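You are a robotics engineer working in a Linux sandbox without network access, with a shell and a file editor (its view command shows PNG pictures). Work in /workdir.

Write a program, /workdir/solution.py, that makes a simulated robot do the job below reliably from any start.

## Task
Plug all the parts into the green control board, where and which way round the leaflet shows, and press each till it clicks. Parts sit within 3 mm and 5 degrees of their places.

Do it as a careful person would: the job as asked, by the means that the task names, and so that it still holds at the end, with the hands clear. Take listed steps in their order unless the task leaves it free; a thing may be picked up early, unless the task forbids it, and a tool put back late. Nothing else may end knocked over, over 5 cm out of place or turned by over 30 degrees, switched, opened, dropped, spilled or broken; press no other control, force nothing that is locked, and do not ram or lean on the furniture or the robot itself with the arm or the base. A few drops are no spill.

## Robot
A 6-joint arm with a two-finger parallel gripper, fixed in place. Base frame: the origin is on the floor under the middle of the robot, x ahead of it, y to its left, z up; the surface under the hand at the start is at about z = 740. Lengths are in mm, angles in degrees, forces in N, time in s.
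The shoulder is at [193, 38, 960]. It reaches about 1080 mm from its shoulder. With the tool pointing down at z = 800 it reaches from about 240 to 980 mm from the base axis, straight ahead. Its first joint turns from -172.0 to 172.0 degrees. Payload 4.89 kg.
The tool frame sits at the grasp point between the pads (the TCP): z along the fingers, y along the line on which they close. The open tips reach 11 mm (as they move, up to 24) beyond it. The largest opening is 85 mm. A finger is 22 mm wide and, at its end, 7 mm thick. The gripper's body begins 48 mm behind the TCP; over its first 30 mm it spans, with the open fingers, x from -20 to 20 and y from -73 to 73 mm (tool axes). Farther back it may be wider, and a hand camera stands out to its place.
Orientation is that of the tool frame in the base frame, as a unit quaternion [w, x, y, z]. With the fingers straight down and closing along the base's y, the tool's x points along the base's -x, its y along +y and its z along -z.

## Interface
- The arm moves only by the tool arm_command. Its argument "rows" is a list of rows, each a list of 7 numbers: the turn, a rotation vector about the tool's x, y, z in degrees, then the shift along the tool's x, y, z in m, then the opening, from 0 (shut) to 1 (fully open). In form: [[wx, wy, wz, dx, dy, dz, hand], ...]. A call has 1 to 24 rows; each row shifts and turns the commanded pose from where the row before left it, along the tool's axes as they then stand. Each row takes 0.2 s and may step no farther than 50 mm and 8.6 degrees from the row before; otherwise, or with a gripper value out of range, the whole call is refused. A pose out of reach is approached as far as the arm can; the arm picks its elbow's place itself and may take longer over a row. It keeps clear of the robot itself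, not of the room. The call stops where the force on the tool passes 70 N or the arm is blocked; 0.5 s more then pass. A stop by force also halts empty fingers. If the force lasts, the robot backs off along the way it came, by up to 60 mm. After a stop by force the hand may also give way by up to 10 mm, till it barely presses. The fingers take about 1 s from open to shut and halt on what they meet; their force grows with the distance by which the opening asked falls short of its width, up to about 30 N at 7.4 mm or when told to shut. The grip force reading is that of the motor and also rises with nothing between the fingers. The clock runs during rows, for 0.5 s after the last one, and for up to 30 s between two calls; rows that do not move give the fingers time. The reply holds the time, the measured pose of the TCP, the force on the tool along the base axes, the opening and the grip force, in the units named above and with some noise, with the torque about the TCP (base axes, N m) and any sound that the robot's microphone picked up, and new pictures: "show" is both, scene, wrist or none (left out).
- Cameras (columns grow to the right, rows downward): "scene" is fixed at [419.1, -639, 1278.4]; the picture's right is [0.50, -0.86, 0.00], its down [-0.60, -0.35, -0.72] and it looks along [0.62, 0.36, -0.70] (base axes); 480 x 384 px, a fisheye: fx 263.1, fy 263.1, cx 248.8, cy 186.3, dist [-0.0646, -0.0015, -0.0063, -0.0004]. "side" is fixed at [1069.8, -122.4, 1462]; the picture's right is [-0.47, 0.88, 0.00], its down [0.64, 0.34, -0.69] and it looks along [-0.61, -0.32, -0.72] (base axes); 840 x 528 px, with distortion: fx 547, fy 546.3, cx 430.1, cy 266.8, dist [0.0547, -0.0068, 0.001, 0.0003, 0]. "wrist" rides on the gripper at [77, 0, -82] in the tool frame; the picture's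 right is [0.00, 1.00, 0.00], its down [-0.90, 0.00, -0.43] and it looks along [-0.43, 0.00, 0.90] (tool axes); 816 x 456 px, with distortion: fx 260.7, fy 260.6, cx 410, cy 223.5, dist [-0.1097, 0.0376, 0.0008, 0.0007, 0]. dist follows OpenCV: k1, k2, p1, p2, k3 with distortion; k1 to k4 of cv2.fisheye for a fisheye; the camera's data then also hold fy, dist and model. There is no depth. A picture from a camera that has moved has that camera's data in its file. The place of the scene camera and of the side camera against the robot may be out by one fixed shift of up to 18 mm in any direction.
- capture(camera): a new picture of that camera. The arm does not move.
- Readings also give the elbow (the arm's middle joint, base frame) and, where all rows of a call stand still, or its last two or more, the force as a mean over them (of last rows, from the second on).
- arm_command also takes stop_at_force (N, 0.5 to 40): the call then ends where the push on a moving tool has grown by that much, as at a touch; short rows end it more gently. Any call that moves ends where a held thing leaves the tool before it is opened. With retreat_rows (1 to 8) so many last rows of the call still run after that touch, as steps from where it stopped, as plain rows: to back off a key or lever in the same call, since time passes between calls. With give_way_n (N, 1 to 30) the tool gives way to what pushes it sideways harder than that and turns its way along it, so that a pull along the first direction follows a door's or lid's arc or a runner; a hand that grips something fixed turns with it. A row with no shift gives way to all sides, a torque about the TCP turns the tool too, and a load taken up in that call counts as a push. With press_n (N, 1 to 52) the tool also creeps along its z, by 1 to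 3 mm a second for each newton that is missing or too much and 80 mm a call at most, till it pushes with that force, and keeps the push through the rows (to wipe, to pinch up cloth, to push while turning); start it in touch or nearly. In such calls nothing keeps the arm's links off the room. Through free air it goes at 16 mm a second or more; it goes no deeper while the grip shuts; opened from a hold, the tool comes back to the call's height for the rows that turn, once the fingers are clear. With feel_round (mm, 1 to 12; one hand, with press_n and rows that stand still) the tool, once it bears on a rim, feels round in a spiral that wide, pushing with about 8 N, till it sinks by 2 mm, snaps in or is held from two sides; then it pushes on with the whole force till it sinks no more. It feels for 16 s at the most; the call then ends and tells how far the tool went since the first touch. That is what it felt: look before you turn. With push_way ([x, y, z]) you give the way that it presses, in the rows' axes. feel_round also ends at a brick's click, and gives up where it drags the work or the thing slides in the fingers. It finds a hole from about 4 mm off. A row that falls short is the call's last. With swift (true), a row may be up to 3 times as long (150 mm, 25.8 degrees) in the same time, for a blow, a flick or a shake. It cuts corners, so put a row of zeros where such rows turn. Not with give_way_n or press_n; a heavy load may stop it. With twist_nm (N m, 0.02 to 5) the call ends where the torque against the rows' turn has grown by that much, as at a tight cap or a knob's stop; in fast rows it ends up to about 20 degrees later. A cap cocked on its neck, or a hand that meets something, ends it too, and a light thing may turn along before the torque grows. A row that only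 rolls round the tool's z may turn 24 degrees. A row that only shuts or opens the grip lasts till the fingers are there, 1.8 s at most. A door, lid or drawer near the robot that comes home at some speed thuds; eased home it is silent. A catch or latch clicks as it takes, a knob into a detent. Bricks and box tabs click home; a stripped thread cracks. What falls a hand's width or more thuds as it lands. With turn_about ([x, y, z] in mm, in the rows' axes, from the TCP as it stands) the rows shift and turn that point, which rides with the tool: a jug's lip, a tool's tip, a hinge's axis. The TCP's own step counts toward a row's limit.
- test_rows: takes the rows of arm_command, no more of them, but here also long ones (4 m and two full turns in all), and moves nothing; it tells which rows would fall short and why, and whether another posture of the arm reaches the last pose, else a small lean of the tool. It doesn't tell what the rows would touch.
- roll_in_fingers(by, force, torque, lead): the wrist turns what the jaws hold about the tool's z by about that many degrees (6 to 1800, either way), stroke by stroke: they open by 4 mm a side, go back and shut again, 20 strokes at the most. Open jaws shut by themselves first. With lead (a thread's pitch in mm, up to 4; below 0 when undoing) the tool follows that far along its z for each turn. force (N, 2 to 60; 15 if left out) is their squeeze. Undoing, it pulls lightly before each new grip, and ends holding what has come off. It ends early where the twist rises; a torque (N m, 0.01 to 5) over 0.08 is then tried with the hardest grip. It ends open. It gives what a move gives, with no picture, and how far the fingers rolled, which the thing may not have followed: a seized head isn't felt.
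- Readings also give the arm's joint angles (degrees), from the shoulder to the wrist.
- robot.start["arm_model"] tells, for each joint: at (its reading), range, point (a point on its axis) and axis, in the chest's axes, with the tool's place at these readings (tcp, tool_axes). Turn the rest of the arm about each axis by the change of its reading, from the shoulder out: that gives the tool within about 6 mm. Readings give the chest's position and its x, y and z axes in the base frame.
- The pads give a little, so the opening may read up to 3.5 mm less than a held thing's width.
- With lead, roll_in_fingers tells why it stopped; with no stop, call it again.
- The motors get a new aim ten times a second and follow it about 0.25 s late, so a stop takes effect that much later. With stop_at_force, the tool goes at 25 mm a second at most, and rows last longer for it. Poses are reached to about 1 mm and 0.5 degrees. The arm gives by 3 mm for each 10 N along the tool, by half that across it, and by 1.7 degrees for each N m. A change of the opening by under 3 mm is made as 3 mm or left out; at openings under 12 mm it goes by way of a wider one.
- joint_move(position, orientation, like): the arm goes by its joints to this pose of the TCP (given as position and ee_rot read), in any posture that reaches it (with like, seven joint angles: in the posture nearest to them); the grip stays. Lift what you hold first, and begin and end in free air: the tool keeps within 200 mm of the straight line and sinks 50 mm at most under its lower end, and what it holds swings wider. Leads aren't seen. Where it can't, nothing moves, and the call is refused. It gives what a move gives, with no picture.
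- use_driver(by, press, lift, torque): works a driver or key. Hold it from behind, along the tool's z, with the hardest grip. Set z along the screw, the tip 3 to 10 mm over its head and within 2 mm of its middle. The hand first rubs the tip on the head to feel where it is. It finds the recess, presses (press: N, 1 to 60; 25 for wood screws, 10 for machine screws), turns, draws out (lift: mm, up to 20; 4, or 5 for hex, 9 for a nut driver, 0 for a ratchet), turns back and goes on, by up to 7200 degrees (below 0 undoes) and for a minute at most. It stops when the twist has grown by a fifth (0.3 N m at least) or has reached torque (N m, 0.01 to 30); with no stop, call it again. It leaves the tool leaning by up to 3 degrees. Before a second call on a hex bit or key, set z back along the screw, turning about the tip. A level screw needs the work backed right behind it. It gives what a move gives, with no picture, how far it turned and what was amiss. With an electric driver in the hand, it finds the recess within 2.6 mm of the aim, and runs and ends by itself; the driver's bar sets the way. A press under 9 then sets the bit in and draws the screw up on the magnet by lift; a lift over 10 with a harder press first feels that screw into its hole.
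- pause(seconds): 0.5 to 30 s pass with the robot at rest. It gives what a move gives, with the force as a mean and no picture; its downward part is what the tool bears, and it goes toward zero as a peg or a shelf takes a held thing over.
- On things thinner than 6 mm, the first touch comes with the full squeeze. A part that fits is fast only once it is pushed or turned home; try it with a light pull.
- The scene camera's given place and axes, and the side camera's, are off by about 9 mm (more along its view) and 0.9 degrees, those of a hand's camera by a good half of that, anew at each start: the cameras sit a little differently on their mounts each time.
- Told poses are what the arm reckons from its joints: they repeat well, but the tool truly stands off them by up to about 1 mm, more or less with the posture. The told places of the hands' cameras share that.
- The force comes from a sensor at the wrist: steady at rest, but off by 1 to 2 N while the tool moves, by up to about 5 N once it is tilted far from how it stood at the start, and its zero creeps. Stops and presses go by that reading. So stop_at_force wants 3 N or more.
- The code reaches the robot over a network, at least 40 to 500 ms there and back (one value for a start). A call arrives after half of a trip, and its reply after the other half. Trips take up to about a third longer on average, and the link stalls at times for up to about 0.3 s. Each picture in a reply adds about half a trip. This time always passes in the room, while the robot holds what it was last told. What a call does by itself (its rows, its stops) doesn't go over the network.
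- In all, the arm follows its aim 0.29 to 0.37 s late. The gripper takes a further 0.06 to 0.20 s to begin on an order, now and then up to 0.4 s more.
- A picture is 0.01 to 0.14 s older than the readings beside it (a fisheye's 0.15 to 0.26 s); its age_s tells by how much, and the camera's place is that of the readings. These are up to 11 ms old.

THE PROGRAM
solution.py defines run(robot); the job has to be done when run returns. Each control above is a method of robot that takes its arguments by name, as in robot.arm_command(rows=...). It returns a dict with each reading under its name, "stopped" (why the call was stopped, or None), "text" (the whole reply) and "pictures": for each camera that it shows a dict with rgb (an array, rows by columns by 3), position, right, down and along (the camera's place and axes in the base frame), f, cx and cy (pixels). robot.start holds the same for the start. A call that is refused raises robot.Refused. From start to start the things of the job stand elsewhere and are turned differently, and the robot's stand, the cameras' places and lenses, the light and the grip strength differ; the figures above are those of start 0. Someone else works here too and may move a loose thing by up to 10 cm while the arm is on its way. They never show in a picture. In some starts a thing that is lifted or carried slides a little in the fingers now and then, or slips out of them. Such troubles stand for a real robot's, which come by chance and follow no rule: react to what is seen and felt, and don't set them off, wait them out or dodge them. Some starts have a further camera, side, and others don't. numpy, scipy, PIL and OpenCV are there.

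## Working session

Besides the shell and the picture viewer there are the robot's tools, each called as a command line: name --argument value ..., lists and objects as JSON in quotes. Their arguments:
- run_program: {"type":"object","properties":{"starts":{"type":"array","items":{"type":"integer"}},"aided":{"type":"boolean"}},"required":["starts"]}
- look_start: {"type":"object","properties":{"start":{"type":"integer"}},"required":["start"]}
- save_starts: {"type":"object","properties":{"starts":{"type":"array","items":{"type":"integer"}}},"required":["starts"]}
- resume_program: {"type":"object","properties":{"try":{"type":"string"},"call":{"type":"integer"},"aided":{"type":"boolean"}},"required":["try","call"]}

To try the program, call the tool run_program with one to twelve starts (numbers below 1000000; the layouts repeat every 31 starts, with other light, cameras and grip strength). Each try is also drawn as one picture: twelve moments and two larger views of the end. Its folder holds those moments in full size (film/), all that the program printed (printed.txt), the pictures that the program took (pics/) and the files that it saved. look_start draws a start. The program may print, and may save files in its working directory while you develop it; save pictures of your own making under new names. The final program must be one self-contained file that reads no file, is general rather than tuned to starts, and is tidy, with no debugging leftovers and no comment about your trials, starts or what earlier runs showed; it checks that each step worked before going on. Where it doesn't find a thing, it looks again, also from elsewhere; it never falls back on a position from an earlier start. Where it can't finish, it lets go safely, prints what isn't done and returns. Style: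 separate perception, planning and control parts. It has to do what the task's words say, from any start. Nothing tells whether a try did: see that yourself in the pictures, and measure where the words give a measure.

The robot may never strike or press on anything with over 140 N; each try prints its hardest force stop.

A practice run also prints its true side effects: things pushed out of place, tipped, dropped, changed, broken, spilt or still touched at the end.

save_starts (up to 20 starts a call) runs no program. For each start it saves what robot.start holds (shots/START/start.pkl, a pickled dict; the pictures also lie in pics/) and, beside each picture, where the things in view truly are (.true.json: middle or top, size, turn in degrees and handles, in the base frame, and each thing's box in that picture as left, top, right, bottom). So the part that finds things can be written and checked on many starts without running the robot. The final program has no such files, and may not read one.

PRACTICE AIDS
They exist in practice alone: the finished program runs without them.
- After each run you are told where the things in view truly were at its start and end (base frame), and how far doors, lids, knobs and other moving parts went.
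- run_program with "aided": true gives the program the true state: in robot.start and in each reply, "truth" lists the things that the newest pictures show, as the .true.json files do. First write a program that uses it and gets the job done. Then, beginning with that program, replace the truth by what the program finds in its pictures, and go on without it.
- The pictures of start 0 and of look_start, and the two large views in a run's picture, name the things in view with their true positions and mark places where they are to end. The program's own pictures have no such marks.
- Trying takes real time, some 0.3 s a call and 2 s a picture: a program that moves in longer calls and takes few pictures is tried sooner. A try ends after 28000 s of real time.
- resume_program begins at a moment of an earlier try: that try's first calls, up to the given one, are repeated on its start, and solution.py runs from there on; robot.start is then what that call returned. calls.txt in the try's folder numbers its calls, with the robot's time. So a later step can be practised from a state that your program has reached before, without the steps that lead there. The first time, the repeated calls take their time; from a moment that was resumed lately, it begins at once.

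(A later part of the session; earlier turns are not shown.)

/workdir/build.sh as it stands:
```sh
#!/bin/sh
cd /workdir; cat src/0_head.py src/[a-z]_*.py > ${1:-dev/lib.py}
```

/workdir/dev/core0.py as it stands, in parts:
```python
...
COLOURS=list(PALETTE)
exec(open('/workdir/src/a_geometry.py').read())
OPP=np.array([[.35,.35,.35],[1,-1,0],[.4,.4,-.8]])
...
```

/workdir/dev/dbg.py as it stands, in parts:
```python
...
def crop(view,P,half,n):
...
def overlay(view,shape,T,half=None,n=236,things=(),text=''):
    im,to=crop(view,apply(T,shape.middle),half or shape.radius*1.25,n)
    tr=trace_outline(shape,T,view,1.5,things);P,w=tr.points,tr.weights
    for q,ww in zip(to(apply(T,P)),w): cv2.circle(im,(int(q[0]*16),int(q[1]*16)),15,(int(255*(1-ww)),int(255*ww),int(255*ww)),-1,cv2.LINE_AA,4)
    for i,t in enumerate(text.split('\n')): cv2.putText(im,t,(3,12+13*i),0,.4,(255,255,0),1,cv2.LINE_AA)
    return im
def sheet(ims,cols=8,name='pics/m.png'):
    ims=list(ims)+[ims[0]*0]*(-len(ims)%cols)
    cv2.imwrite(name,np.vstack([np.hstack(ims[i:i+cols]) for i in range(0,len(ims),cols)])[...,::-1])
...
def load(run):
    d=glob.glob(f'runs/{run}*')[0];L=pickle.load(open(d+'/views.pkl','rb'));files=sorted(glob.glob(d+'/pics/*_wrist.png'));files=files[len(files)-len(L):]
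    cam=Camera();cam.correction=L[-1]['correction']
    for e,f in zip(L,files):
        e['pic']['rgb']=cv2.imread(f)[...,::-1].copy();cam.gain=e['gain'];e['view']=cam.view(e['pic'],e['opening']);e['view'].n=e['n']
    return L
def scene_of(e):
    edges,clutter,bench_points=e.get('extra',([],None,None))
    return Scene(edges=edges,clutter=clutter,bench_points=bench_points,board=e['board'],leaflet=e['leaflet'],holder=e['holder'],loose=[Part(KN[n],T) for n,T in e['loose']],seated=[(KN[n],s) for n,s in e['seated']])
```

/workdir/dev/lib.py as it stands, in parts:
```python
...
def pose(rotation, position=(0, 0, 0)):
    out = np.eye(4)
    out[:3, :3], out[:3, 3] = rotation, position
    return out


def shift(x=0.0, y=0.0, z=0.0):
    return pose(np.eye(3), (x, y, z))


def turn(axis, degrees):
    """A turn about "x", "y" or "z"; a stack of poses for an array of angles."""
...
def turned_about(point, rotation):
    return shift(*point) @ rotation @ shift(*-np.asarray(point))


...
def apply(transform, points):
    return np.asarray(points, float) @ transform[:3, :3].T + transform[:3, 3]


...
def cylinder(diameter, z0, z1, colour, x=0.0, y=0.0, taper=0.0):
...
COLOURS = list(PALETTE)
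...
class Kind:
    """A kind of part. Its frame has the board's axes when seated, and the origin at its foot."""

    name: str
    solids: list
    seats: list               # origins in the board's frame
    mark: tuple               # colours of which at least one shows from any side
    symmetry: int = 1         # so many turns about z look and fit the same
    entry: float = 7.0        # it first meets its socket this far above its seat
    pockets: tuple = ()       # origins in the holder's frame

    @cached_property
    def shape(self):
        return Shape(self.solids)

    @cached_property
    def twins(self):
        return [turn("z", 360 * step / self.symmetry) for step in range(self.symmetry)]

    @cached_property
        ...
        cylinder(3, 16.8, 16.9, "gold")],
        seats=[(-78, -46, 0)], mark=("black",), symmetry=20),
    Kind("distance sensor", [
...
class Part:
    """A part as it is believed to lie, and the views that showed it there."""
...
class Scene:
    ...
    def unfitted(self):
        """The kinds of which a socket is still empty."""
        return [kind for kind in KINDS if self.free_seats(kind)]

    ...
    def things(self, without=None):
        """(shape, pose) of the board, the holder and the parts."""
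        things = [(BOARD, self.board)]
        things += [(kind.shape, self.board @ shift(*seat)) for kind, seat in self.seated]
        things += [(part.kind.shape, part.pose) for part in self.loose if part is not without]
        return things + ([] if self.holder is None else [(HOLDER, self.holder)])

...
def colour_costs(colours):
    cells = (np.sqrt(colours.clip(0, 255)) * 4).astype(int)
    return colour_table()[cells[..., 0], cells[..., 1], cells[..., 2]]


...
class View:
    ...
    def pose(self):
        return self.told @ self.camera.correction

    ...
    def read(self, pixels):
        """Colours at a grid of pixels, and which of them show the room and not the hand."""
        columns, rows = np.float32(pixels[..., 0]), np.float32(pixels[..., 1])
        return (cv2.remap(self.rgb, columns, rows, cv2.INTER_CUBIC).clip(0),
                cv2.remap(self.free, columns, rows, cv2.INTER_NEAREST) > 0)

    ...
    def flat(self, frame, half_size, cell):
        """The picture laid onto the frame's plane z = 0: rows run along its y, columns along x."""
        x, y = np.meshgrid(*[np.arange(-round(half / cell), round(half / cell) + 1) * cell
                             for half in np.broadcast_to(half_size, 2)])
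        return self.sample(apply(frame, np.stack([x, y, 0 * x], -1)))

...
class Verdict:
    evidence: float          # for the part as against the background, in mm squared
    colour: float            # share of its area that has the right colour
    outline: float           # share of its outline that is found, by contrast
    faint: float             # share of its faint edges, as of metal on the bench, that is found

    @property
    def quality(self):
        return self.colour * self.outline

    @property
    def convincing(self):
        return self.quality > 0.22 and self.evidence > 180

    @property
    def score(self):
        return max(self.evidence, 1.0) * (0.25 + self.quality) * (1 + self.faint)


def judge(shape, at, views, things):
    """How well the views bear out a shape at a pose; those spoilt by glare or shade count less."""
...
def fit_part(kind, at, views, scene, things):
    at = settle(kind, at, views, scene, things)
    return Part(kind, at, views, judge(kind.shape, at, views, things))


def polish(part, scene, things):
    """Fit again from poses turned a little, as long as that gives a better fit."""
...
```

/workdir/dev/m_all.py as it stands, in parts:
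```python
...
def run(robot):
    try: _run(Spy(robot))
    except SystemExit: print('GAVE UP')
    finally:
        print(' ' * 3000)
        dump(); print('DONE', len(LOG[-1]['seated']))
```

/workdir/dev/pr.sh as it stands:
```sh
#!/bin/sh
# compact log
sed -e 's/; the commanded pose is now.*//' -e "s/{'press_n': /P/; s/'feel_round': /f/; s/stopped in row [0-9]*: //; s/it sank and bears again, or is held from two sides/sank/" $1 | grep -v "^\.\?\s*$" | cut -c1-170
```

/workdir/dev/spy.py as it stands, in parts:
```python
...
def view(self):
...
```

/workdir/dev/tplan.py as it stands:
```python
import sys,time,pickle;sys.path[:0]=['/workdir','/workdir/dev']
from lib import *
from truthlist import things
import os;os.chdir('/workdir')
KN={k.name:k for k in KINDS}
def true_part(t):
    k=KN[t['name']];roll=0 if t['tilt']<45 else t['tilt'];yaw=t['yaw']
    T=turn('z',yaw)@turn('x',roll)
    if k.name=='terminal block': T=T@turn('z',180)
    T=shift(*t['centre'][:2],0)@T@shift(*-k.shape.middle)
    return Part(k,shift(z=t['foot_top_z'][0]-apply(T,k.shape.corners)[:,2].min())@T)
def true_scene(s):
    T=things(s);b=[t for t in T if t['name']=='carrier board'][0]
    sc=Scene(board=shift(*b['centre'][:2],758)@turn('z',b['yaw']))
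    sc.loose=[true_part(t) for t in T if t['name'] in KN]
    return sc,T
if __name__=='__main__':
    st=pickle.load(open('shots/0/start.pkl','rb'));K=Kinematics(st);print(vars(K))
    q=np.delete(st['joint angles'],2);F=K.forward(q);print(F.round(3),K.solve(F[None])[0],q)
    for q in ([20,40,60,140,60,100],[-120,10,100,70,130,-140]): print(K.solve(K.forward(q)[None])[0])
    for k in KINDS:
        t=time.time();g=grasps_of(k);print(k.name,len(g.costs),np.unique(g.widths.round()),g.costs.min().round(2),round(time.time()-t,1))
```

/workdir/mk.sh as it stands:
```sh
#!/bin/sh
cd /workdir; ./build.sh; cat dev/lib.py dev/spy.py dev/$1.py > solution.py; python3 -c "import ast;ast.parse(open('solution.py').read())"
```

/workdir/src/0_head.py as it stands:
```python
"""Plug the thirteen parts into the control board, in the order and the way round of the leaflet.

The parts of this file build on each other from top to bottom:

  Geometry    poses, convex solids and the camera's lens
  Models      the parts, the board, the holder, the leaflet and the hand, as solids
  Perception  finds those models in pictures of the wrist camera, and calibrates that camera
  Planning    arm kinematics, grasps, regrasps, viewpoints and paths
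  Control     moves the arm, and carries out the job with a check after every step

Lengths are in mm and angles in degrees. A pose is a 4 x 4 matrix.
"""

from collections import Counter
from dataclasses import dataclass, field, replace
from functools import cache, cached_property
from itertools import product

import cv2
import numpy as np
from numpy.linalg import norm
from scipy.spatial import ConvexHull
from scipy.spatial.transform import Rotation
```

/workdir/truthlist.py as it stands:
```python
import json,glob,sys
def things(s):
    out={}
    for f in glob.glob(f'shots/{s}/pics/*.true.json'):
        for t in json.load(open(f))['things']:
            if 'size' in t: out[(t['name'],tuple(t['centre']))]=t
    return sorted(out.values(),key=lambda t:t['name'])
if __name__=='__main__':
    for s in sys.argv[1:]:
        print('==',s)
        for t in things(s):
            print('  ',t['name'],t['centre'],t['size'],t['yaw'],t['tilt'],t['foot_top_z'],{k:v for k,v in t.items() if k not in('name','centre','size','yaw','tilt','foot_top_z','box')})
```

run_program --starts '[40,42,43,44,45,46]'

```text
start 40: the program ran to its end; ended at 935 s after 454 calls; force stops 0; side effects: none; picture: runs/017_start40/film.png
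truly, at the start (base frame, mm): carrier board middle [638.0, -498.0, 759.0], turned 177.0 degrees; processor module middle [792.0, -539.0, 749.0], turned -90.0 degrees; motor driver middle [414.0, -528.0, 751.0], turned -115.0 degrees; motor driver middle [434.0, -403.0, 751.0], turned 0.0 degrees; radio module middle [718.0, -295.0, 749.0], turned 152.0 degrees; relay middle [471.0, -583.0, 748.0], turned 41.0 degrees; relay middle [467.0, -510.0, 748.0], turned -77.0 degrees; terminal block middle [425.0, -330.0, 746.0], turned -4.0 degrees; terminal block middle [649.0, -294.0, 746.0], turned 115.0 degrees; blade fuse middle [773.0, -264.0, 743.0], turned -85.0 degrees; display module middle [811.0, -316.0, 749.0], turned 123.0 degrees; buzzer middle [826.0, -434.0, 749.0], turned -157.0 degrees; distance sensor middle [423.0, -262.0, 747.0], turned -164.0 degrees; speed knob middle [408.0, -571.0, 748.0], turned -106.0 degrees; parts holder middle [640.0, -356.0, 748.0], turned -180.0 degrees; yellow lead middle [283.0, -346.0, 748.0]
truly, at the end (base frame, mm): carrier board middle [638.0, -497.0, 759.0], turned 177.0 degrees; processor module middle [653.0, -498.0, 767.0], turned 177.0 degrees; motor driver middle [598.0, -495.0, 768.0], turned 177.0 degrees; motor driver middle [560.0, -494.0, 768.0], turned 178.0 degrees; radio module middle [712.0, -501.0, 771.0], turned 178.0 degrees; relay middle [594.0, -543.0, 769.0], turned -3.0 degrees; relay middle [558.0, -542.0, 769.0], turned -2.0 degrees; terminal block middle [672.0, -547.0, 768.0], turned -3.0 degrees; terminal block middle [712.0, -549.0, 768.0], turned -3.0 degrees; blade fuse middle [633.0, -545.0, 767.0], turned -2.0 degrees; display module middle [668.0, -455.0, 767.0], turned 177.0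 degrees; buzzer middle [718.0, -455.0, 766.0], turned 146.0 degrees; distance sensor middle [570.0, -449.0, 772.0], turned 177.0 degrees; speed knob middle [618.0, -450.0, 774.0], turned -36.0 degrees; control board leaflet middle [607.0, -773.0, 873.0], turned -172.0 degrees; parts holder middle [640.0, -356.0, 748.0], turned -180.0 degrees
                                                                                                                                                                                                                                                                                                                                                                                                                                                                                                                                                                                                                                                                                                                                                                                                                                                                                                                                                                                                                                                                                                                                                                                                                                                                                                                                                                                                                                                                                                                                                                                                                                                                                                                                                                                                                                                                                                                                                                                                                                                                                                                                       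                                                                                                                                                                                                                                                                                                                                                                                                                                 
mem MB 437
cpu 136
DONE 13

start 42: the program ran to its end; ended at 1143 s after 561 calls; force stops 0; side effects: none; picture: runs/017_start42/film.png
truly, at the start (base frame, mm): carrier board middle [740.0, -570.0, 759.0], turned 176.0 degrees; processor module middle [802.0, -327.0, 749.0], turned -39.0 degrees; motor driver middle [546.0, -367.0, 751.0], turned -105.0 degrees; motor driver middle [566.0, -582.0, 751.0], turned -166.0 degrees; radio module middle [913.0, -454.0, 749.0], turned -77.0 degrees; relay middle [583.0, -499.0, 748.0], turned -107.0 degrees; relay middle [519.0, -319.0, 748.0], turned -35.0 degrees; terminal block middle [704.0, -388.0, 751.0], turned 50.0 degrees; terminal block middle [489.0, -433.0, 746.0], turned -128.0 degrees; blade fuse middle [589.0, -627.0, 743.0], turned -8.0 degrees; display module middle [935.0, -386.0, 749.0], turned -125.0 degrees; buzzer middle [870.0, -326.0, 749.0], turned 137.0 degrees; distance sensor middle [497.0, -523.0, 747.0], turned -132.0 degrees; speed knob middle [769.0, -452.0, 748.0], turned 87.0 degrees; motor test rig middle [105.0, -516.0, 768.0], turned -180.0 degrees; blue plug middle [280.0, -496.0, 766.0], turned 0.0 degrees
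truly, at the end (base frame, mm): carrier board middle [739.0, -569.0, 759.0], turned 176.0 degrees; processor module middle [754.0, -570.0, 767.0], turned 176.0 degrees; motor driver middle [661.0, -564.0, 768.0], turned 176.0 degrees; motor driver middle [699.0, -566.0, 768.0], turned 177.0 degrees; radio module middle [813.0, -574.0, 771.0], turned 176.0 degrees; relay middle [694.0, -614.0, 769.0], turned -4.0 degrees; relay middle [658.0, -612.0, 769.0], turned -4.0 degrees; terminal block middle [811.0, -622.0, 768.0], turned -4.0 degrees; terminal block middle [772.0, -619.0, 768.0], turned -4.0 degrees; blade fuse middle [733.0, -617.0, 767.0], turned -4.0 degrees; display module middle [770.0, -527.0, 767.0], turned 176.0 degrees; buzzer middle [820.0, -528.0, 766.0], turned 122.0 degrees; distance sensor middle [672.0, -519.0, 772.0], turned 176.0 degrees; speed knob middle [720.0, -522.0, 774.0], turned 159.0 degrees; parts holder middle [748.0, -400.0, 748.0], turned -178.0 degrees; control board leaflet middle [676.0, -816.0, 873.0], turned -178.0 degrees
                                                                                                                                                                                                                                                                                                                                                                                                                                                                                                                                                                                                                                                                                                                                                                                                                                                                                                                                                                                                                                                                                                                                                                                                                                                                                                                                                                 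                                                                                                                                                                                                                                                                                                                                                                                                                                                                                                                                                                                                                                                                                                                                                                                                                                                                                                                                                                                                                                                                                                                                                                                                       
mem MB 464
cpu 182
DONE 13

start 43: the program ran to its end; ended at 1068 s after 482 calls; force stops 0; side effects: none; picture: runs/017_start43/film.png
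truly, at the start (base frame, mm): carrier board middle [627.0, -482.0, 759.0], turned -178.0 degrees; processor module middle [826.0, -278.0, 749.0], turned 170.0 degrees; motor driver middle [490.0, -353.0, 751.0], turned 65.0 degrees; motor driver middle [411.0, -457.0, 751.0], turned -87.0 degrees; radio module middle [410.0, -581.0, 749.0], turned -24.0 degrees; relay middle [767.0, -283.0, 748.0], turned 93.0 degrees; relay middle [523.0, -603.0, 748.0], turned 115.0 degrees; terminal block middle [824.0, -451.0, 746.0], turned -101.0 degrees; terminal block middle [643.0, -604.0, 746.0], turned -100.0 degrees; blade fuse middle [472.0, -456.0, 743.0], turned -36.0 degrees; display module middle [821.0, -360.0, 749.0], turned -46.0 degrees; buzzer middle [508.0, -278.0, 749.0], turned -30.0 degrees; distance sensor middle [697.0, -285.0, 747.0], turned -87.0 degrees; speed knob middle [394.0, -417.0, 748.0], turned -18.0 degrees; parts holder middle [640.0, -356.0, 748.0], turned -180.0 degrees
truly, at the end (base frame, mm): carrier board middle [626.0, -481.0, 759.0], turned -178.0 degrees; processor module middle [641.0, -481.0, 767.0], turned -178.0 degrees; motor driver middle [586.0, -483.0, 768.0], turned -178.0 degrees; motor driver middle [548.0, -484.0, 768.0], turned -178.0 degrees; radio module middle [700.0, -479.0, 771.0], turned -178.0 degrees; relay middle [550.0, -532.0, 769.0], turned -178.0 degrees; relay middle [586.0, -531.0, 769.0], turned 2.0 degrees; terminal block middle [664.0, -528.0, 768.0], turned 2.0 degrees; terminal block middle [704.0, -527.0, 768.0], turned 2.0 degrees; blade fuse middle [625.0, -529.0, 767.0], turned 2.0 degrees; display module middle [653.0, -436.0, 767.0], turned -178.0 degrees; buzzer middle [703.0, -433.0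, 766.0], turned -67.0 degrees; distance sensor middle [555.0, -438.0, 772.0], turned -178.0 degrees; speed knob middle [603.0, -436.0, 774.0], turned 50.0 degrees; parts holder middle [640.0, -356.0, 748.0], turned -180.0 degrees; yellow lead middle [283.0, -346.0, 748.0]
                                                                                                                                                                                                                                                                                                                                                                                                                                                                                                                                                                                                                                                                                                                                                                                                                                                                                                                                                                                                                                                                                                                                                                                                                                                                                                                                                                                                                                                                                                                                                                                                                                                                                                                                                                                                                                                                                                                                                                                                                                                                                                                                                                                                              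                                                                                                                                                                                                                                                                                                                                                          
mem MB 485
cpu 164
DONE 13

start 44: the program ran to its end; ended at 958 s after 485 calls; force stops 0; side effects: none; picture: runs/017_start44/film.png
truly, at the start (base frame, mm): carrier board middle [459.0, 665.0, 759.0], turned -79.0 degrees; processor module middle [244.0, 842.0, 749.0], turned -37.0 degrees; motor driver middle [533.0, 433.0, 751.0], turned -153.0 degrees; motor driver middle [282.0, 442.0, 751.0], turned -131.0 degrees; radio module middle [233.0, 701.0, 749.0], turned -117.0 degrees; relay middle [407.0, 499.0, 748.0], turned -68.0 degrees; relay middle [269.0, 786.0, 748.0], turned -95.0 degrees; terminal block middle [236.0, 608.0, 746.0], turned 3.0 degrees; terminal block middle [236.0, 505.0, 746.0], turned 52.0 degrees; blade fuse middle [471.0, 445.0, 743.0], turned 113.0 degrees; display module middle [332.0, 830.0, 749.0], turned -99.0 degrees; buzzer middle [453.0, 848.0, 749.0], turned 156.0 degrees; distance sensor middle [536.0, 490.0, 747.0], turned -104.0 degrees; speed knob middle [341.0, 462.0, 748.0], turned 19.0 degrees; black plug middle [436.0, 180.0, 766.0], turned 90.0 degrees; black plug middle [476.0, 180.0, 766.0], turned 90.0 degrees
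truly, at the end (base frame, mm): carrier board middle [459.0, 665.0, 759.0], turned -80.0 degrees; processor module middle [456.0, 679.0, 767.0], turned -80.0 degrees; motor driver middle [473.0, 588.0, 768.0], turned -79.0 degrees; motor driver middle [466.0, 625.0, 768.0], turned -80.0 degrees; radio module middle [446.0, 738.0, 771.0], turned -79.0 degrees; relay middle [514.0, 632.0, 769.0], turned 100.0 degrees; relay middle [520.0, 597.0, 769.0], turned 100.0 degrees; terminal block middle [492.0, 748.0, 768.0], turned 100.0 degrees; terminal block middle [500.0, 709.0, 768.0], turned 100.0 degrees; blade fuse middle [507.0, 671.0, 767.0], turned 101.0 degrees; display module middle [411.0, 684.0, 767.0], turned -80.0 degrees; buzzer middle [400.0, 733.0, 766.0], turned 74.0 degrees; distance sensor middle [427.0, 588.0, 772.0], turned -80.0 degrees; speed knob middle [418.0, 635.0, 774.0], turned 74.0 degrees; parts holder middle [306.0, 640.0, 748.0], turned -90.0 degrees; control board leaflet middle [719.0, 591.0, 873.0], turned -85.0 degrees
                                                                                                                                                                                                                                                                                                                                                                                                                                                                                                                                                                                                                                                                                                                                                                                                                                                                                                                                                                                                                                                                                                                                                                                                                                                                                                                                                                                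                                                                                                                                                                                                                                                                                                                                                                                                                                                                                                                                                                                                                                                                                                                                                                                                                                                                                                                                                                                                                                                                                                                                                                                        
mem MB 460
cpu 141
DONE 13

start 45: the program ran to its end; ended at 1186 s after 523 calls; force stops 0; side effects: none; picture: runs/017_start45/film.png
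truly, at the start (base frame, mm): carrier board middle [690.0, -596.0, 759.0], turned -180.0 degrees; processor module middle [888.0, -450.0, 749.0], turned -62.0 degrees; motor driver middle [438.0, -486.0, 751.0], turned -134.0 degrees; motor driver middle [530.0, -561.0, 751.0], turned 85.0 degrees; radio module middle [881.0, -388.0, 749.0], turned -46.0 degrees; relay middle [409.0, -369.0, 748.0], turned 122.0 degrees; relay middle [509.0, -640.0, 748.0], turned -20.0 degrees; terminal block middle [697.0, -720.0, 746.0], turned 32.0 degrees; terminal block middle [690.0, -398.0, 746.0], turned -177.0 degrees; blade fuse middle [495.0, -407.0, 743.0], turned -124.0 degrees; display module middle [886.0, -612.0, 749.0], turned -11.0 degrees; buzzer middle [899.0, -539.0, 749.0], turned 77.0 degrees; distance sensor middle [541.0, -470.0, 747.0], turned 118.0 degrees; speed knob middle [549.0, -689.0, 748.0], turned 47.0 degrees; yellow plug middle [230.0, -426.0, 766.0], turned 0.0 degrees; yellow lead middle [333.0, -446.0, 748.0]
truly, at the end (base frame, mm): carrier board middle [689.0, -596.0, 759.0], turned -180.0 degrees; processor module middle [704.0, -595.0, 767.0], turned -180.0 degrees; motor driver middle [611.0, -596.0, 768.0], turned 180.0 degrees; motor driver middle [649.0, -596.0, 768.0], turned -180.0 degrees; radio module middle [763.0, -595.0, 771.0], turned -180.0 degrees; relay middle [611.0, -644.0, 769.0], turned 0.0 degrees; relay middle [647.0, -644.0, 769.0], turned 0.0 degrees; terminal block middle [765.0, -643.0, 768.0], turned 0.0 degrees; terminal block middle [725.0, -643.0, 768.0], turned 0.0 degrees; blade fuse middle [686.0, -644.0, 767.0], turned 0.0 degrees; display module middle [717.0, -551.0, 767.0], turned -180.0 degrees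; buzzer middle [767.0, -549.0, 766.0], turned 16.0 degrees; distance sensor middle [619.0, -550.0, 772.0], turned -180.0 degrees; speed knob middle [667.0, -550.0, 774.0], turned 176.0 degrees; parts holder middle [690.0, -456.0, 748.0], turned -180.0 degrees; control board leaflet middle [658.0, -855.0, 873.0], turned 178.0 degrees
                                                                                                                                                                                                                                                                                                                                                                                                                                                                                                                                                                                                                                                                                                                                                                                                                                                                                                                                                                                                                                                                                                                                                                                                                                                                                                                                                                                                                                                                                                                                                                                                                                                                                                                                                                                                                                                                                                                                                                                                                                                                                                                                                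                                                                                                                                                                                                                                                                                                                                                                                                                        
mem MB 471
cpu 170
DONE 13

start 46: the program ran to its end; ended at 1244 s after 566 calls; force stops 0; side effects: none; picture: runs/017_start46/film.png
truly, at the start (base frame, mm): carrier board middle [760.0, -482.0, 759.0], turned 180.0 degrees; processor module middle [916.0, -413.0, 749.0], turned 78.0 degrees; motor driver middle [505.0, -488.0, 751.0], turned -102.0 degrees; motor driver middle [712.0, -293.0, 751.0], turned -145.0 degrees; radio module middle [900.0, -322.0, 749.0], turned 76.0 degrees; relay middle [766.0, -631.0, 748.0], turned 14.0 degrees; relay middle [601.0, -565.0, 748.0], turned 92.0 degrees; terminal block middle [630.0, -621.0, 746.0], turned 140.0 degrees; terminal block middle [688.0, -606.0, 746.0], turned 100.0 degrees; blade fuse middle [561.0, -356.0, 743.0], turned 41.0 degrees; display module middle [780.0, -289.0, 749.0], turned 138.0 degrees; buzzer middle [951.0, -323.0, 749.0], turned -4.0 degrees; distance sensor middle [499.0, -345.0, 747.0], turned -65.0 degrees; speed knob middle [511.0, -428.0, 748.0], turned 73.0 degrees; red plug middle [280.0, -566.0, 766.0], turned 0.0 degrees; black plug middle [280.0, -526.0, 766.0], turned 0.0 degrees
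truly, at the end (base frame, mm): carrier board middle [760.0, -482.0, 759.0], turned 180.0 degrees; processor module middle [774.0, -482.0, 767.0], turned 180.0 degrees; motor driver middle [682.0, -482.0, 768.0], turned 180.0 degrees; motor driver middle [720.0, -482.0, 768.0], turned 179.0 degrees; radio module middle [834.0, -482.0, 771.0], turned 180.0 degrees; relay middle [717.0, -530.0, 769.0], turned 0.0 degrees; relay middle [681.0, -530.0, 769.0], turned 0.0 degrees; terminal block middle [795.0, -530.0, 768.0], turned 0.0 degrees; terminal block middle [835.0, -530.0, 768.0], turned 0.0 degrees; blade fuse middle [756.0, -530.0, 767.0], turned -1.0 degrees; display module middle [788.0, -438.0, 767.0], turned 180.0 degrees; buzzer middle [838.0, -436.0, 766.0], turned 17.0 degrees; distance sensor middle [690.0, -436.0, 772.0], turned 180.0 degrees; speed knob middle [738.0, -436.0, 774.0], turned 127.0 degrees; parts holder middle [740.0, -356.0, 748.0], turned -180.0 degrees; control board leaflet middle [724.0, -769.0, 873.0], turned -179.0 degrees
                                                                                                                                                                                                                                                                                                                                                                                                                                                                                                                                                                                                                                                                                                                                                                                                                                                                                                                                                                                                                                                                                                                                                                                                                                                                                                                                                                      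                                                                                                                                                                                                                                                                                                                                                                                                                                                                                                                                                                                                                                                                                                                                                                                                                                                                                                                                                                                                                                                                                                                                                                                                  
mem MB 467
cpu 198
DONE 13
```

```bash
cd /workdir; sed -i 's/|False\\|nudge/|pressed.*False\\|nudge/; s/P30\\|P42/P32\\|f3.0/' dev/tr.sh; cat dev/tr.sh; dev/tr.sh 017
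```

```text
#!/bin/sh
# troubles only
for r in runs/$1*; do echo "#### $r"; /workdir/dev/pr.sh $r/printed.txt | grep -B${2:-0} "^[a-zA-Z][a-z ]*: \|pressed.*False\|nudge\|pocket\|P32\|f3.0\|thud\|holder now\|gone\|fingertips\|Trace\|Error\|in hand -\?[1-9]\|Not plugged" | cut -c1-160; done
#### runs/017_start40
   #51 t157.1 P10.0, f3.0} heard=None went=[-1.2, 1.1, -3.4] F=[1.8, -0.4, 2.0] w=19.7 :: sank
--
   #83 t222.7 P10.0, f3.0} heard=None went=[-1.3, 1.4, -3.8] F=[0.9, 0.0, 0.6] w=16.7 :: sank
--
   #119 t288.8 P10.0, f3.0} heard=snap went=[-0.7, 1.4, -4.7] F=[0.8, -1.2, 2.0] w=18.0 :: sank
--
   #209 t463.7 P10.0, f3.0} heard=None went=[-0.8, 0.4, -3.0] F=[-0.2, -2.3, 3.9] w=18.7 :: sank
--
  v65 nudge [ 826.79 -434.78  748.47] [ 814.58 -455.94  765.53] [ 830.58 -428.23  765.53] 741.52
#### runs/017_start42
processor module: the part has slipped out of the fingers
--
   #104 t268.6 P10.0, f3.0} heard=snap went=[-0.3, 0.2, -4.5] F=[0.5, -0.3, 1.7] w=18.0 :: sank
--
   #187 t425.3 P10.0, f3.0} heard=snap went=[0.3, 0.1, -4.6] F=[2.0, -0.8, 1.9] w=17.7 :: sank
--
   #307 t660.0 P10.0, f3.0} heard=None went=[-1.7, 0.5, -5.2] F=[-0.1, 0.9, 2.2] w=20.7 :: sank
--
  v90 plan distance sensor pocket [44.99] [0.73] [1.58] lean 30.00 then 60.02 tips 2.18
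#### runs/017_start43
motor driver: the part isn't where it was seen
--
   #124 t305.6 P10.0, f3.0} heard=None went=[0.3, 3.2, -3.3] F=[0.2, -0.9, 2.3] w=17.8 :: sank
#### runs/017_start44
   #113 t248.0 P10.0, f3.0} heard=None went=[-1.1, -0.2, -3.5] F=[1.1, 0.5, 1.1] w=16.8 :: sank
--
   #171 t363.3 P10.0, f3.0} heard=None went=[-0.7, 0.9, -3.4] F=[-0.9, -0.4, 1.6] w=17.6 :: sank
--
   #240 t494.3 P32.0} heard=snap went=None F=[-3.5, -5.5, 31.6] w=18.8 :: None
--
   #296 t601.1 P10.0, f3.0} heard=None went=[-0.1, -1.1, -5.0] F=[0.0, 0.9, 2.2] w=20.8 :: sank
--
   #379 t763.1 P10.0, f3.0} heard=None went=[-0.3, -0.1, -3.2] F=[-0.9, 0.3, 0.9] w=40.0 :: sank
--
   #438 t876.9 P10.0, f3.0} heard=None went=[-0.1, -0.7, -4.5] F=[-0.9, 0.2, 0.2] w=44.8 :: sank
#### runs/017_start45
   #54 t176.3 P10.0, f3.0} heard=None went=[-0.7, 1.1, -3.3] F=[-1.1, 1.2, 1.6] w=20.0 :: sank
--
   #166 t416.4 P10.0, f3.0} heard=snap went=[-0.4, 0.7, -4.8] F=[1.7, 0.3, 0.8] w=17.6 :: sank
#### runs/017_start46
   #49 t156.8 P10.0, f3.0} heard=None went=[0.1, 0.4, -3.7] F=[0.0, 0.1, 3.5] w=47.6 :: sank
--
   #78 t217.4 P10.0, f3.0} heard=snap went=[-0.9, 0.5, -5.4] F=[0.3, -0.7, 1.2] w=17.9 :: sank
--
radio module: the part has slipped out of the fingers
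--
  v61 in hand 2.00 [0.09 0.   2.06] 0.64698184 down [-0.82  0.    0.58]
```

```bash
cd /workdir; dev/pr.sh runs/017_start40/printed.txt | grep -A32 "== buzzer"; dev/pr.sh runs/017_start44/printed.txt | grep -B10 -A3 "P32";  dev/pr.sh runs/017_start42/printed.txt | grep -B8 -A25 "slipped"
```

```text
== buzzer call 338 t 709.4 loose 4 cpu 105
  v65 study buzzer [ev 654 c 0.73 o 0.60 q 0.44 f 0.40] up [-0.  0. -1.] moved 16.99 False
  v65 nudge [ 826.79 -434.78  748.47] [ 814.58 -455.94  765.53] [ 830.58 -428.23  765.53] 741.52
  v66 confirm [ 0.   -0.   -0.    1.98  0.91  0.  ] [ev 1139 c 0.84 o 0.63 q 0.53 f 0.40]
  v68 study buzzer [ev 852 c 0.78 o 0.67 q 0.52 f 0.40] up [-0.  0.  1.] moved 16.93 False
  v68 plan buzzer socket [18.72] [1.11] [0.55] lean 0.00 then 0.00 tips 6.94
  v69 confirm [-0.  -0.  -0.  -0.1  0.2  0. ] [ev 1004 c 0.80 o 0.70 q 0.56 f 0.40]
  v69 touch 6.94 None
  v69 grip 18.70 18.72 [0.3, -1.1, 0.7] [-0.3   0.21 -0.12  0.45  0.28 -0.19]
  v71 in hand 0.00 [0. 0. 0.] 0.43641987 down [-0.01  0.    1.  ]
  v71 board [ 0.   -0.06  0.18  0.  ] 7
  v71 enter [-0.08 -0.74  3.29]
   #376 t787.1 P10.0} heard=snap went=None F=[2.0, 1.0, 0.0] w=18.7 :: None
  v71 pressed buzzer True part in seat frame [-0.28 -0.01 -0.2  -0.45 -1.21 -0.42]
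== distance sensor call 379 t 792.0 loose 3 cpu 120
  v73 study distance sensor [ev 4438 c 0.88 o 0.84 q 0.74 f 0.34] up [ 0.  1. -0.] moved 0.69 False
  v73 plan distance sensor socket [44.99] [0.74] [1.53] lean 40.00 then 50.00 tips 0.60
  v74 confirm [ 0.    0.44  0.   -0.12  0.   -0.24] [ev 1811 c 0.59 o 0.77 q 0.45 f 0.59]
  v74 touch 0.60 None
  v74 grip 44.90 44.99 [-1.8, -1.3, 2.5] [ 0.14  0.22  0.26  0.5   0.11 -0.03]
  v76 in hand 0.00 [0. 0. 0.] 0.73265904 down [-0.77  0.    0.64]
  v76 board [-0.11  0.12 -0.41  0.  ] 2
   #406 t844.1 P20.0} heard=snap went=None F=[-0.2, 1.6, 20.2] w=44.9 :: None
  v76 pressed distance sensor True part in seat frame [ 0.09  0.33 -0.02 -0.29  0.77 -1.01]
== speed knob call 410 t 850.5 loose 2 cpu 126
  v78 study speed knob [ev 1426 c 0.81 o 0.78 q 0.64 f 0.40] up [0. 0. 1.] moved 0.33 False
  v78 plan speed knob socket [19.22] [0.61] [0.3] lean 0.00 then 0.00 tips 1.83
  v79 confirm [ 0.   -0.    0.   -0.06  0.05  0.  ] [ev 1528 c 0.77 o 0.81 q 0.62 f 0.40]
  v79 touch 1.83 None
  v79 grip 18.40 19.22 [0.7, -0.7, 0.1] [-0.12  0.23  0.18 -0.62  0.02 -0.07]
  v81 in hand 0.00 [0. 0. 0.] 0.44731206 down [-0. -0.  1.]
  v81 board [ 0.21 -0.24 -0.22  0.  ] 7
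  v81 enter [-0.27 -0.27  9.04]
  v42 pressed relay True part in seat frame [ 0.18 -0.04  0.19 -0.06  0.15 -0.31]
== relay call 209 t 437.3 loose 9 cpu 83
  v44 study relay [ev 1805 c 0.74 o 0.79 q 0.58 f 0.40] up [-0.  1.  0.] moved 0.59 False
  v44 plan relay socket [18.8] [0.91] [0.67] lean 60.00 then 30.00 tips 0.60
  v45 confirm [-0.    0.25  0.   -0.02  0.   -0.27] [ev 1526 c 0.64 o 0.83 q 0.53 f 0.40]
  v45 touch 0.60 0.19
  v45 grip 18.80 18.80 [0.3, 1.9, 2.4] [-0.11  0.31  0.06  0.41 -0.28 -0.28]
  v47 in hand 0.00 [0. 0. 0.] 0.74540406 down [0.5  0.   0.87]
  v47 board [ 0.02  0.09 -0.19  0.  ] 8
   #239 t492.4 P20.0} heard=None went=None F=[-2.3, -3.7, 20.0] w=18.8 :: None
   #240 t494.3 P32.0} heard=snap went=None F=[-3.5, -5.5, 31.6] w=18.8 :: None
  v47 pressed relay True part in seat frame [ 0.11  0.24 -0.01 -0.04  0.49 -0.46]
== terminal block call 244 t 500.4 loose 8 cpu 85
  v49 study terminal block [ev 1607 c 0.72 o 0.91 q 0.65 f 0.76] up [-0.    1.   -0.01] moved 0.15 False
  v13 study processor module [ev 1893 c 0.48 o 0.52 q 0.25 f 0.39] up [0. 0. 1.] moved 0.20 False
  v14 study processor module [ev 1949 c 0.48 o 0.53 q 0.25 f 0.38] up [-0. -0.  1.] moved 0.22 False
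  v15 study processor module [ev 2177 c 0.49 o 0.58 q 0.28 f 0.43] up [0. 0. 1.] moved 0.16 False
  v15 plan processor module socket [19.7] [0.52] [0.28] lean 5.00 then 5.00 tips 8.82
  v16 confirm [-0.   -0.   -0.07  0.57  0.18  0.  ] [ev 1560 c 0.47 o 0.63 q 0.30 f 0.44]
  v16 touch 8.82 None
  v16 grip 19.50 19.70 [-0.7, -0.2, 0.2] [ 0.47  0.07 -0.2   0.72  0.    0.44]
   #49 t164.7 {} heard=None went=None F=[-0.7, 0.1, -0.2] w=0.0 :: the held thing left the tool
processor module: the part has slipped out of the fingers
  v18 board [-0.35 -0.14 -0.38  0.  ] 1
  v18 found processor module [ 813.24 -370.15  751.13] [ev 2007 c 0.53 o 0.59 q 0.31 f 0.22]
  v20 study processor module [ev 2234 c 0.53 o 0.61 q 0.32 f 0.24] up [0.   0.29 0.96] moved 2.20 False
  v20 plan processor module socket [19.7] [0.52] [0.28] lean 17.65 then 5.00 tips 6.32
  v21 confirm [-0.3  -0.23 -0.1   0.03 -0.09  0.17] [ev -810 c 0.14 o 0.51 q 0.07 f 0.30]
  v21 touch 6.58 None
  v21 grip 19.50 19.70 [-0.4, 0.8, 1.1] [-0.21 -0.06  0.28  0.12 -0.21  0.2 ]
  v23 in hand 0.00 [0. 0. 0.] 0.47655237 down [0.09 0.   1.  ]
  v23 board [0.36 0.45 0.49 0.  ] 9
   #76 t213.8 P20.0} heard=snap went=None F=[-3.2, 3.1, 19.4] w=19.5 :: None
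  v23 pressed processor module True part in seat frame [-0.16 -0.02  0.12 -0.16 -0.23 -0.35]
== motor driver call 80 t 220.3 loose 12 cpu 74
  v25 study motor driver [ev 634 c 0.64 o 0.62 q 0.39 f 0.67] up [-0.  0.  1.] moved 0.40 False
  v25 plan motor driver socket [17.8] [0.5] [0.26] lean 0.00 then 0.00 tips 7.54
  v26 confirm [-0.   -0.   -0.16  0.23 -0.16  0.  ] [ev 584 c 0.52 o 0.40 q 0.21 f 0.40]
  v26 touch 7.54 None
  v26 grip 18.00 17.80 [0.0, -0.1, 0.6] [ 0.1   0.13  0.02 -0.23  0.15  0.27]
  v28 in hand 0.00 [0. 0. 0.] 0.8833443 down [0. 0. 1.]
  v28 board [-0.02  0.15  0.02  0.  ] 6
  v28 enter [0.15 0.04 3.9 ]
   #103 t266.1 P10.0} heard=None went=None F=[-1.5, 2.1, 9.9] w=18.0 :: None
  v28 enter [0.15 0.04 3.9 ]
   #104 t268.6 P10.0, f3.0} heard=snap went=[-0.3, 0.2, -4.5] F=[0.5, -0.3, 1.7] w=18.0 :: sank
  v28 pressed motor driver True part in seat frame [ 0.23  0.14  0.25  0.4  -0.13 -0.6 ]
== motor driver call 107 t 273.1 loose 11 cpu 83
```

View /workdir/runs/017_start40/film.png

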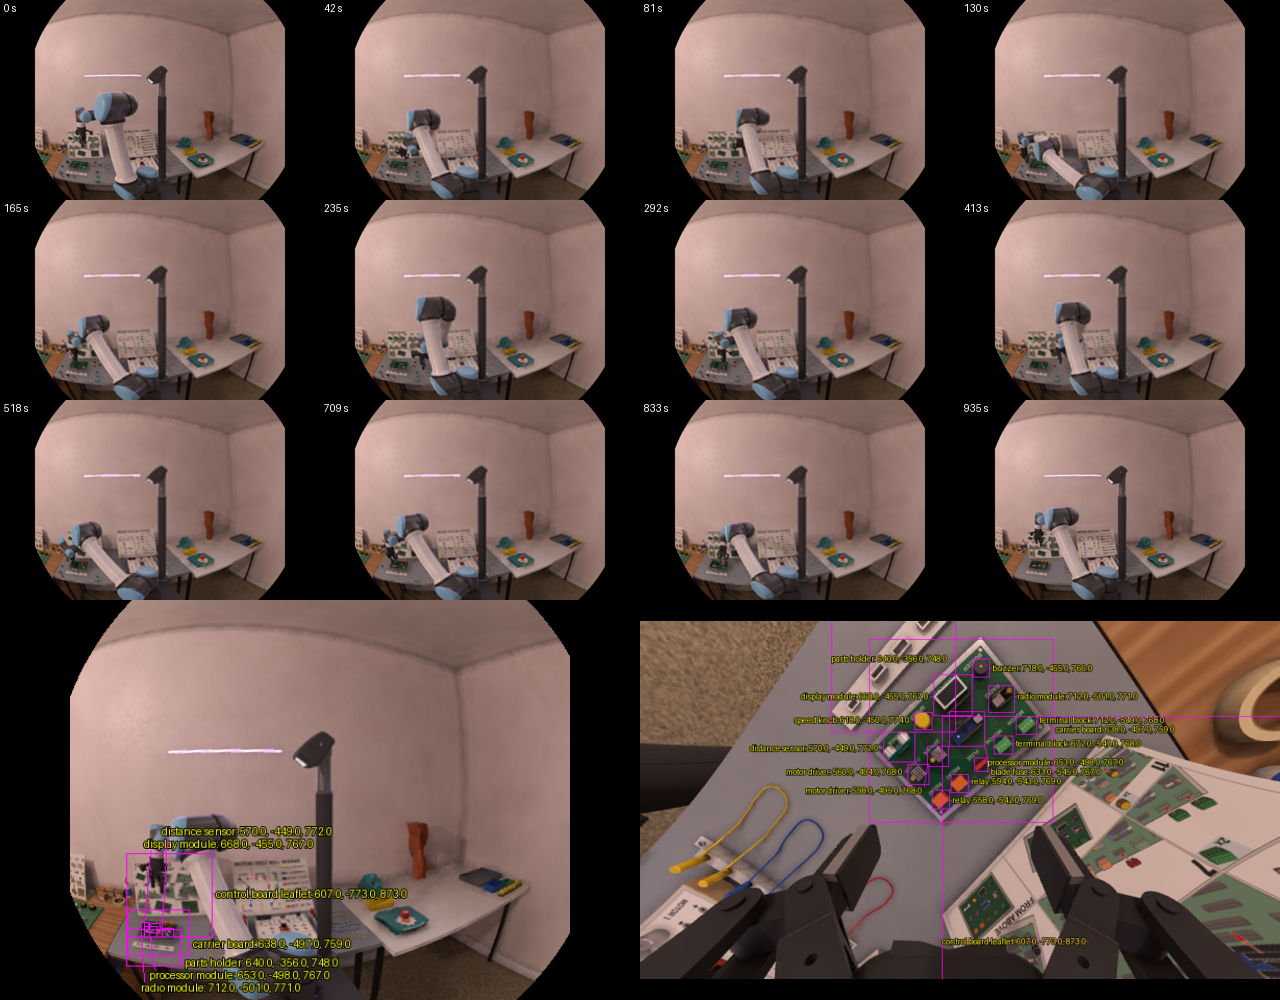

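```bash
cd /workdir; cat > dev/t15.py <<'EOF'
from dbg import *
L=load('017_start40')
k=KN['buzzer']
ims=[]
e=L[64];sc=scene_of(e);part=[p for p in sc.loose if p.kind is k][0];things=sc.things(part)
views=[L[i]['view'] for i in (64,65)]
print(part.pose)
for T in (part.pose,turned_about(part.middle,turn('x',180))@part.pose):
    b=polish(fit_part(k,T,views,sc,things),sc,things);print(b.pose[2,:3],b.middle,b.verdict,b.verdict.score)
    for v in views+[L[66]['view']]: ims.append(overlay(v,k.shape,b.pose,22,300))
for v in views+[L[66]['view']]: ims.append(crop(v,part.middle,22,300)[0])
sheet(ims,3)
EOF
python3 dev/t15.py 2>&1 | sed 's/np.float64//g' | sed -E 's/([0-9]\.[0-9]{2})[0-9]+/\1/g'; python3 - <<'EOF'
import sys;sys.path[:0]=['/workdir/dev','/workdir']
from tplan import *
from collections import Counter
c={}
for s in range(31):
    for t in things(s):
        if t['name'] in KN: c.setdefault(t['name'],Counter())[int(round(t.get('tilt',0)/15)*15)]+=1
for k,v in c.items(): print(k,dict(v))
EOF
```

```text
[[   0.26   -0.97    0.    825.81]
 [   0.97    0.26   -0.   -433.37]
 [   0.     -0.      1.    740.02]
 [   0.      0.      0.      1.  ]]
[-0.  0.  1.] [ 826.15 -433.93  748.47] Verdict(evidence=(554.63), colour=(0.70), outline=(0.66), faint=(0.40)) 560.85
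[-0.  0. -1.] [ 826.7  -434.79  748.47] Verdict(evidence=(653.63), colour=(0.73), outline=(0.58), faint=(0.4)) 619.85
blade fuse {90: 31}
buzzer {0: 31}
display module {0: 31}
distance sensor {90: 30, 75: 1}
motor driver {0: 62}
processor module {0: 31}
radio module {90: 31}
relay {90: 62}
speed knob {0: 31}
terminal block {90: 62}
```

View /workdir/pics/m.png

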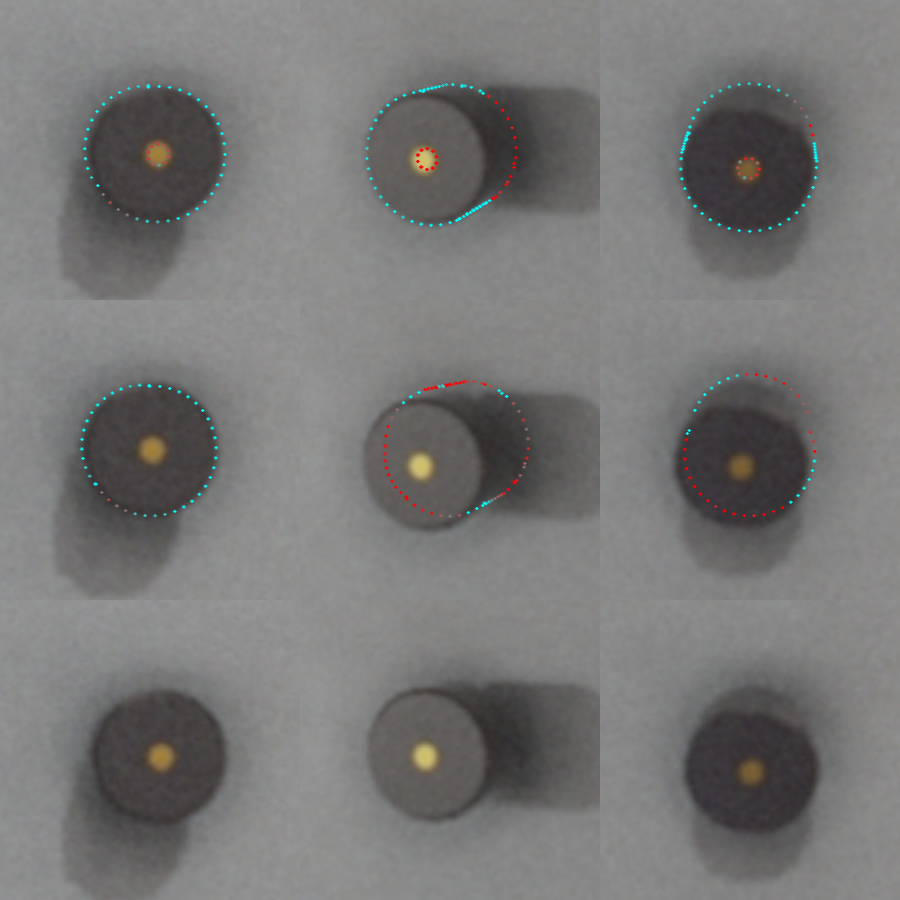

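```bash
cd /workdir; cat > dev/t16.py <<'EOF'
from dbg import *
k0=KN['buzzer']
cases=[]
for run in sorted(glob.glob('runs/01[67]_*')):
    L=load(run[5:])
    for i,e in enumerate(L):
        if 'study' in e['who'] and 'study' in L[i+1]['who'] and 'study' not in L[i-1]['who']:
            sc=scene_of(e)
            if sc.unfitted and sc.unfitted[0] is k0:
                p=[p for p in sc.loose if p.kind is k0][0]
                T=p.pose if p.pose[2,2]>0 else turned_about(p.middle,turn('x',180))@p.pose
                cases.append((run[5:],sc,sc.things(p),T,[L[i]['view'],L[i+1]['view']]))
for dia,col in ((3,'gold'),(3.6,'gold'),(3.6,'yellow'),(4,'yellow'),(4,'gold')):
    k=Kind('buzzer',k0.solids[:2]+[cylinder(dia,16.8,16.9,col)],k0.seats,k0.mark,20)
    out=[]
    for run,sc,things,T,views in cases:
        a=polish(fit_part(k,T,views,sc,things),sc,things)
        b=polish(fit_part(k,turned_about(a.middle,turn('x',180))@a.pose,views,sc,things),sc,things)
        out.append((a.verdict.score/b.verdict.score,a.verdict.outline))
    print(dia,col,np.array(out).T)
sheet([crop(v,apply(T,[0,0,16.8]),12,150)[0] for _,_,_,T,views in cases for v in views],8)
EOF
python3 dev/t16.py
```

```text
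3 gold [[1.19 1.07 1.09 1.38 1.19 1.45 0.9  1.   1.54 1.85 1.52 1.9  1.08]
 [0.91 0.35 0.63 0.51 0.76 0.73 0.67 0.67 0.78 0.83 0.68 0.8  0.75]]
3.6 gold [[1.18 1.06 1.08 1.37 1.18 1.47 0.91 1.01 1.52 1.84 1.49 1.87 1.08]
 [0.87 0.35 0.61 0.51 0.73 0.71 0.67 0.67 0.76 0.8  0.65 0.76 0.72]]
3.6 yellow [[1.01 1.05 0.87 1.38 1.1  1.3  0.72 0.87 1.31 1.67 1.34 1.65 0.91]
 [0.75 0.35 0.46 0.51 0.66 0.62 0.58 0.56 0.63 0.71 0.55 0.67 0.59]]
4 yellow [[0.98 1.02 0.84 1.38 1.09 1.25 0.71 0.87 1.3  1.67 1.31 1.61 0.88]
 [0.71 0.35 0.45 0.51 0.65 0.58 0.57 0.55 0.62 0.71 0.55 0.64 0.58]]
4 gold [[1.12 1.04 1.03 1.37 1.17 1.44 0.86 0.99 1.49 1.81 1.51 1.8  1.04]
 [0.82 0.35 0.56 0.51 0.71 0.67 0.64 0.64 0.72 0.77 0.63 0.71 0.68]]
```

View /workdir/pics/m.png

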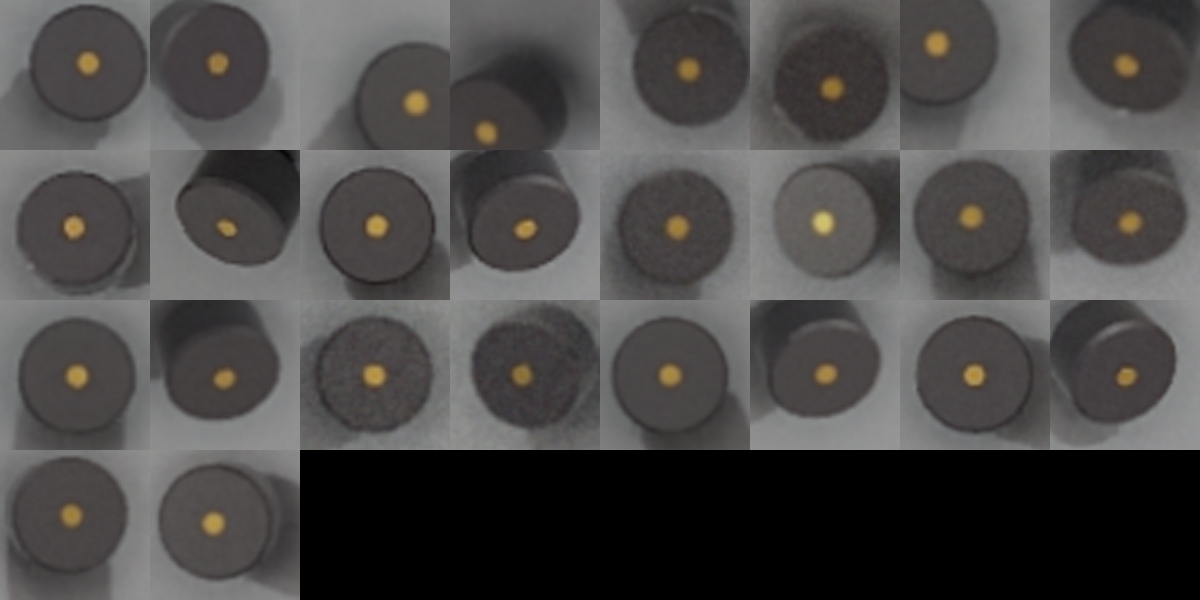

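```bash
cd /workdir; cat > dev/sub.py <<'EOF'
def sub(path, old, new):
    path='/workdir/src/'+{'a':'a_geometry','b':'b_models','c':'c_perception','d':'d_planning','e':'e_control'}[path]+'.py'
    s=open(path).read(); assert s.count(old)==1,(path,old,s.count(old)); open(path,'w').write(s.replace(old,new))
EOF
python3 - <<'EOF'
import sys;sys.path.insert(0,'/workdir/dev')
from sub import sub
sub('b','''    pockets: tuple = ()       # origins in the holder's frame
''','''    pockets: tuple = ()       # origins in the holder's frame
    dot: tuple = None         # where a golden dot tells its top from its bottom
''')
sub('b','''mark=("black",), symmetry=20),''','''mark=("black",), symmetry=20, dot=(0, 0, 16.8)),''')
sub('c','''    faint: float             # share of its faint edges, as of metal on the bench, that is found
''','''    details: float           # share of its faint edges, as of metal on the bench, that is found
''')
sub('c','(1 + self.faint)','(1 + self.details)')
sub('c','''    return Part(kind, at, views, judge(kind.shape, at, views, things))
''','''    verdict = judge(kind.shape, at, views, things)
    if kind.dot and at[2, 2] > 0.7:
        verdict.details = np.mean([shows_gold(view, apply(at, kind.dot)) for view in views])
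    return Part(kind, at, views, verdict)


def shows_gold(view, point):
    costs = colour_costs(view.flat(shift(*point), 2, 0.5)[0])
    return costs[..., [COLOURS.index("gold"), COLOURS.index("yellow")]].min() < 3
''')
EOF
sed -i 's/x\.faint/x.details/' dev/spy.py; ./build.sh; sed -i "s/^for dia,col in .*/for dia,col in ((3,'gold'),):/; s/^    k=Kind.*/    k=k0/; s/a.verdict.outline))/a.verdict.details))/" dev/t16.py; python3 dev/t16.py
```

```text
3 gold [[1.7  1.07 1.55 1.38 1.7  2.07 1.29 1.43 2.2  2.65 2.17 2.71 1.55]
 [1.   0.4  1.   0.4  1.   1.   1.   1.   1.   1.   1.   1.   1.  ]]
```

```bash
cd /workdir; sed -i "s/print(' ' \* 3000)/print(' ' * 3000 + '.')/" dev/spy.py; ./mk.sh m_all
```

```text
(no output)
```

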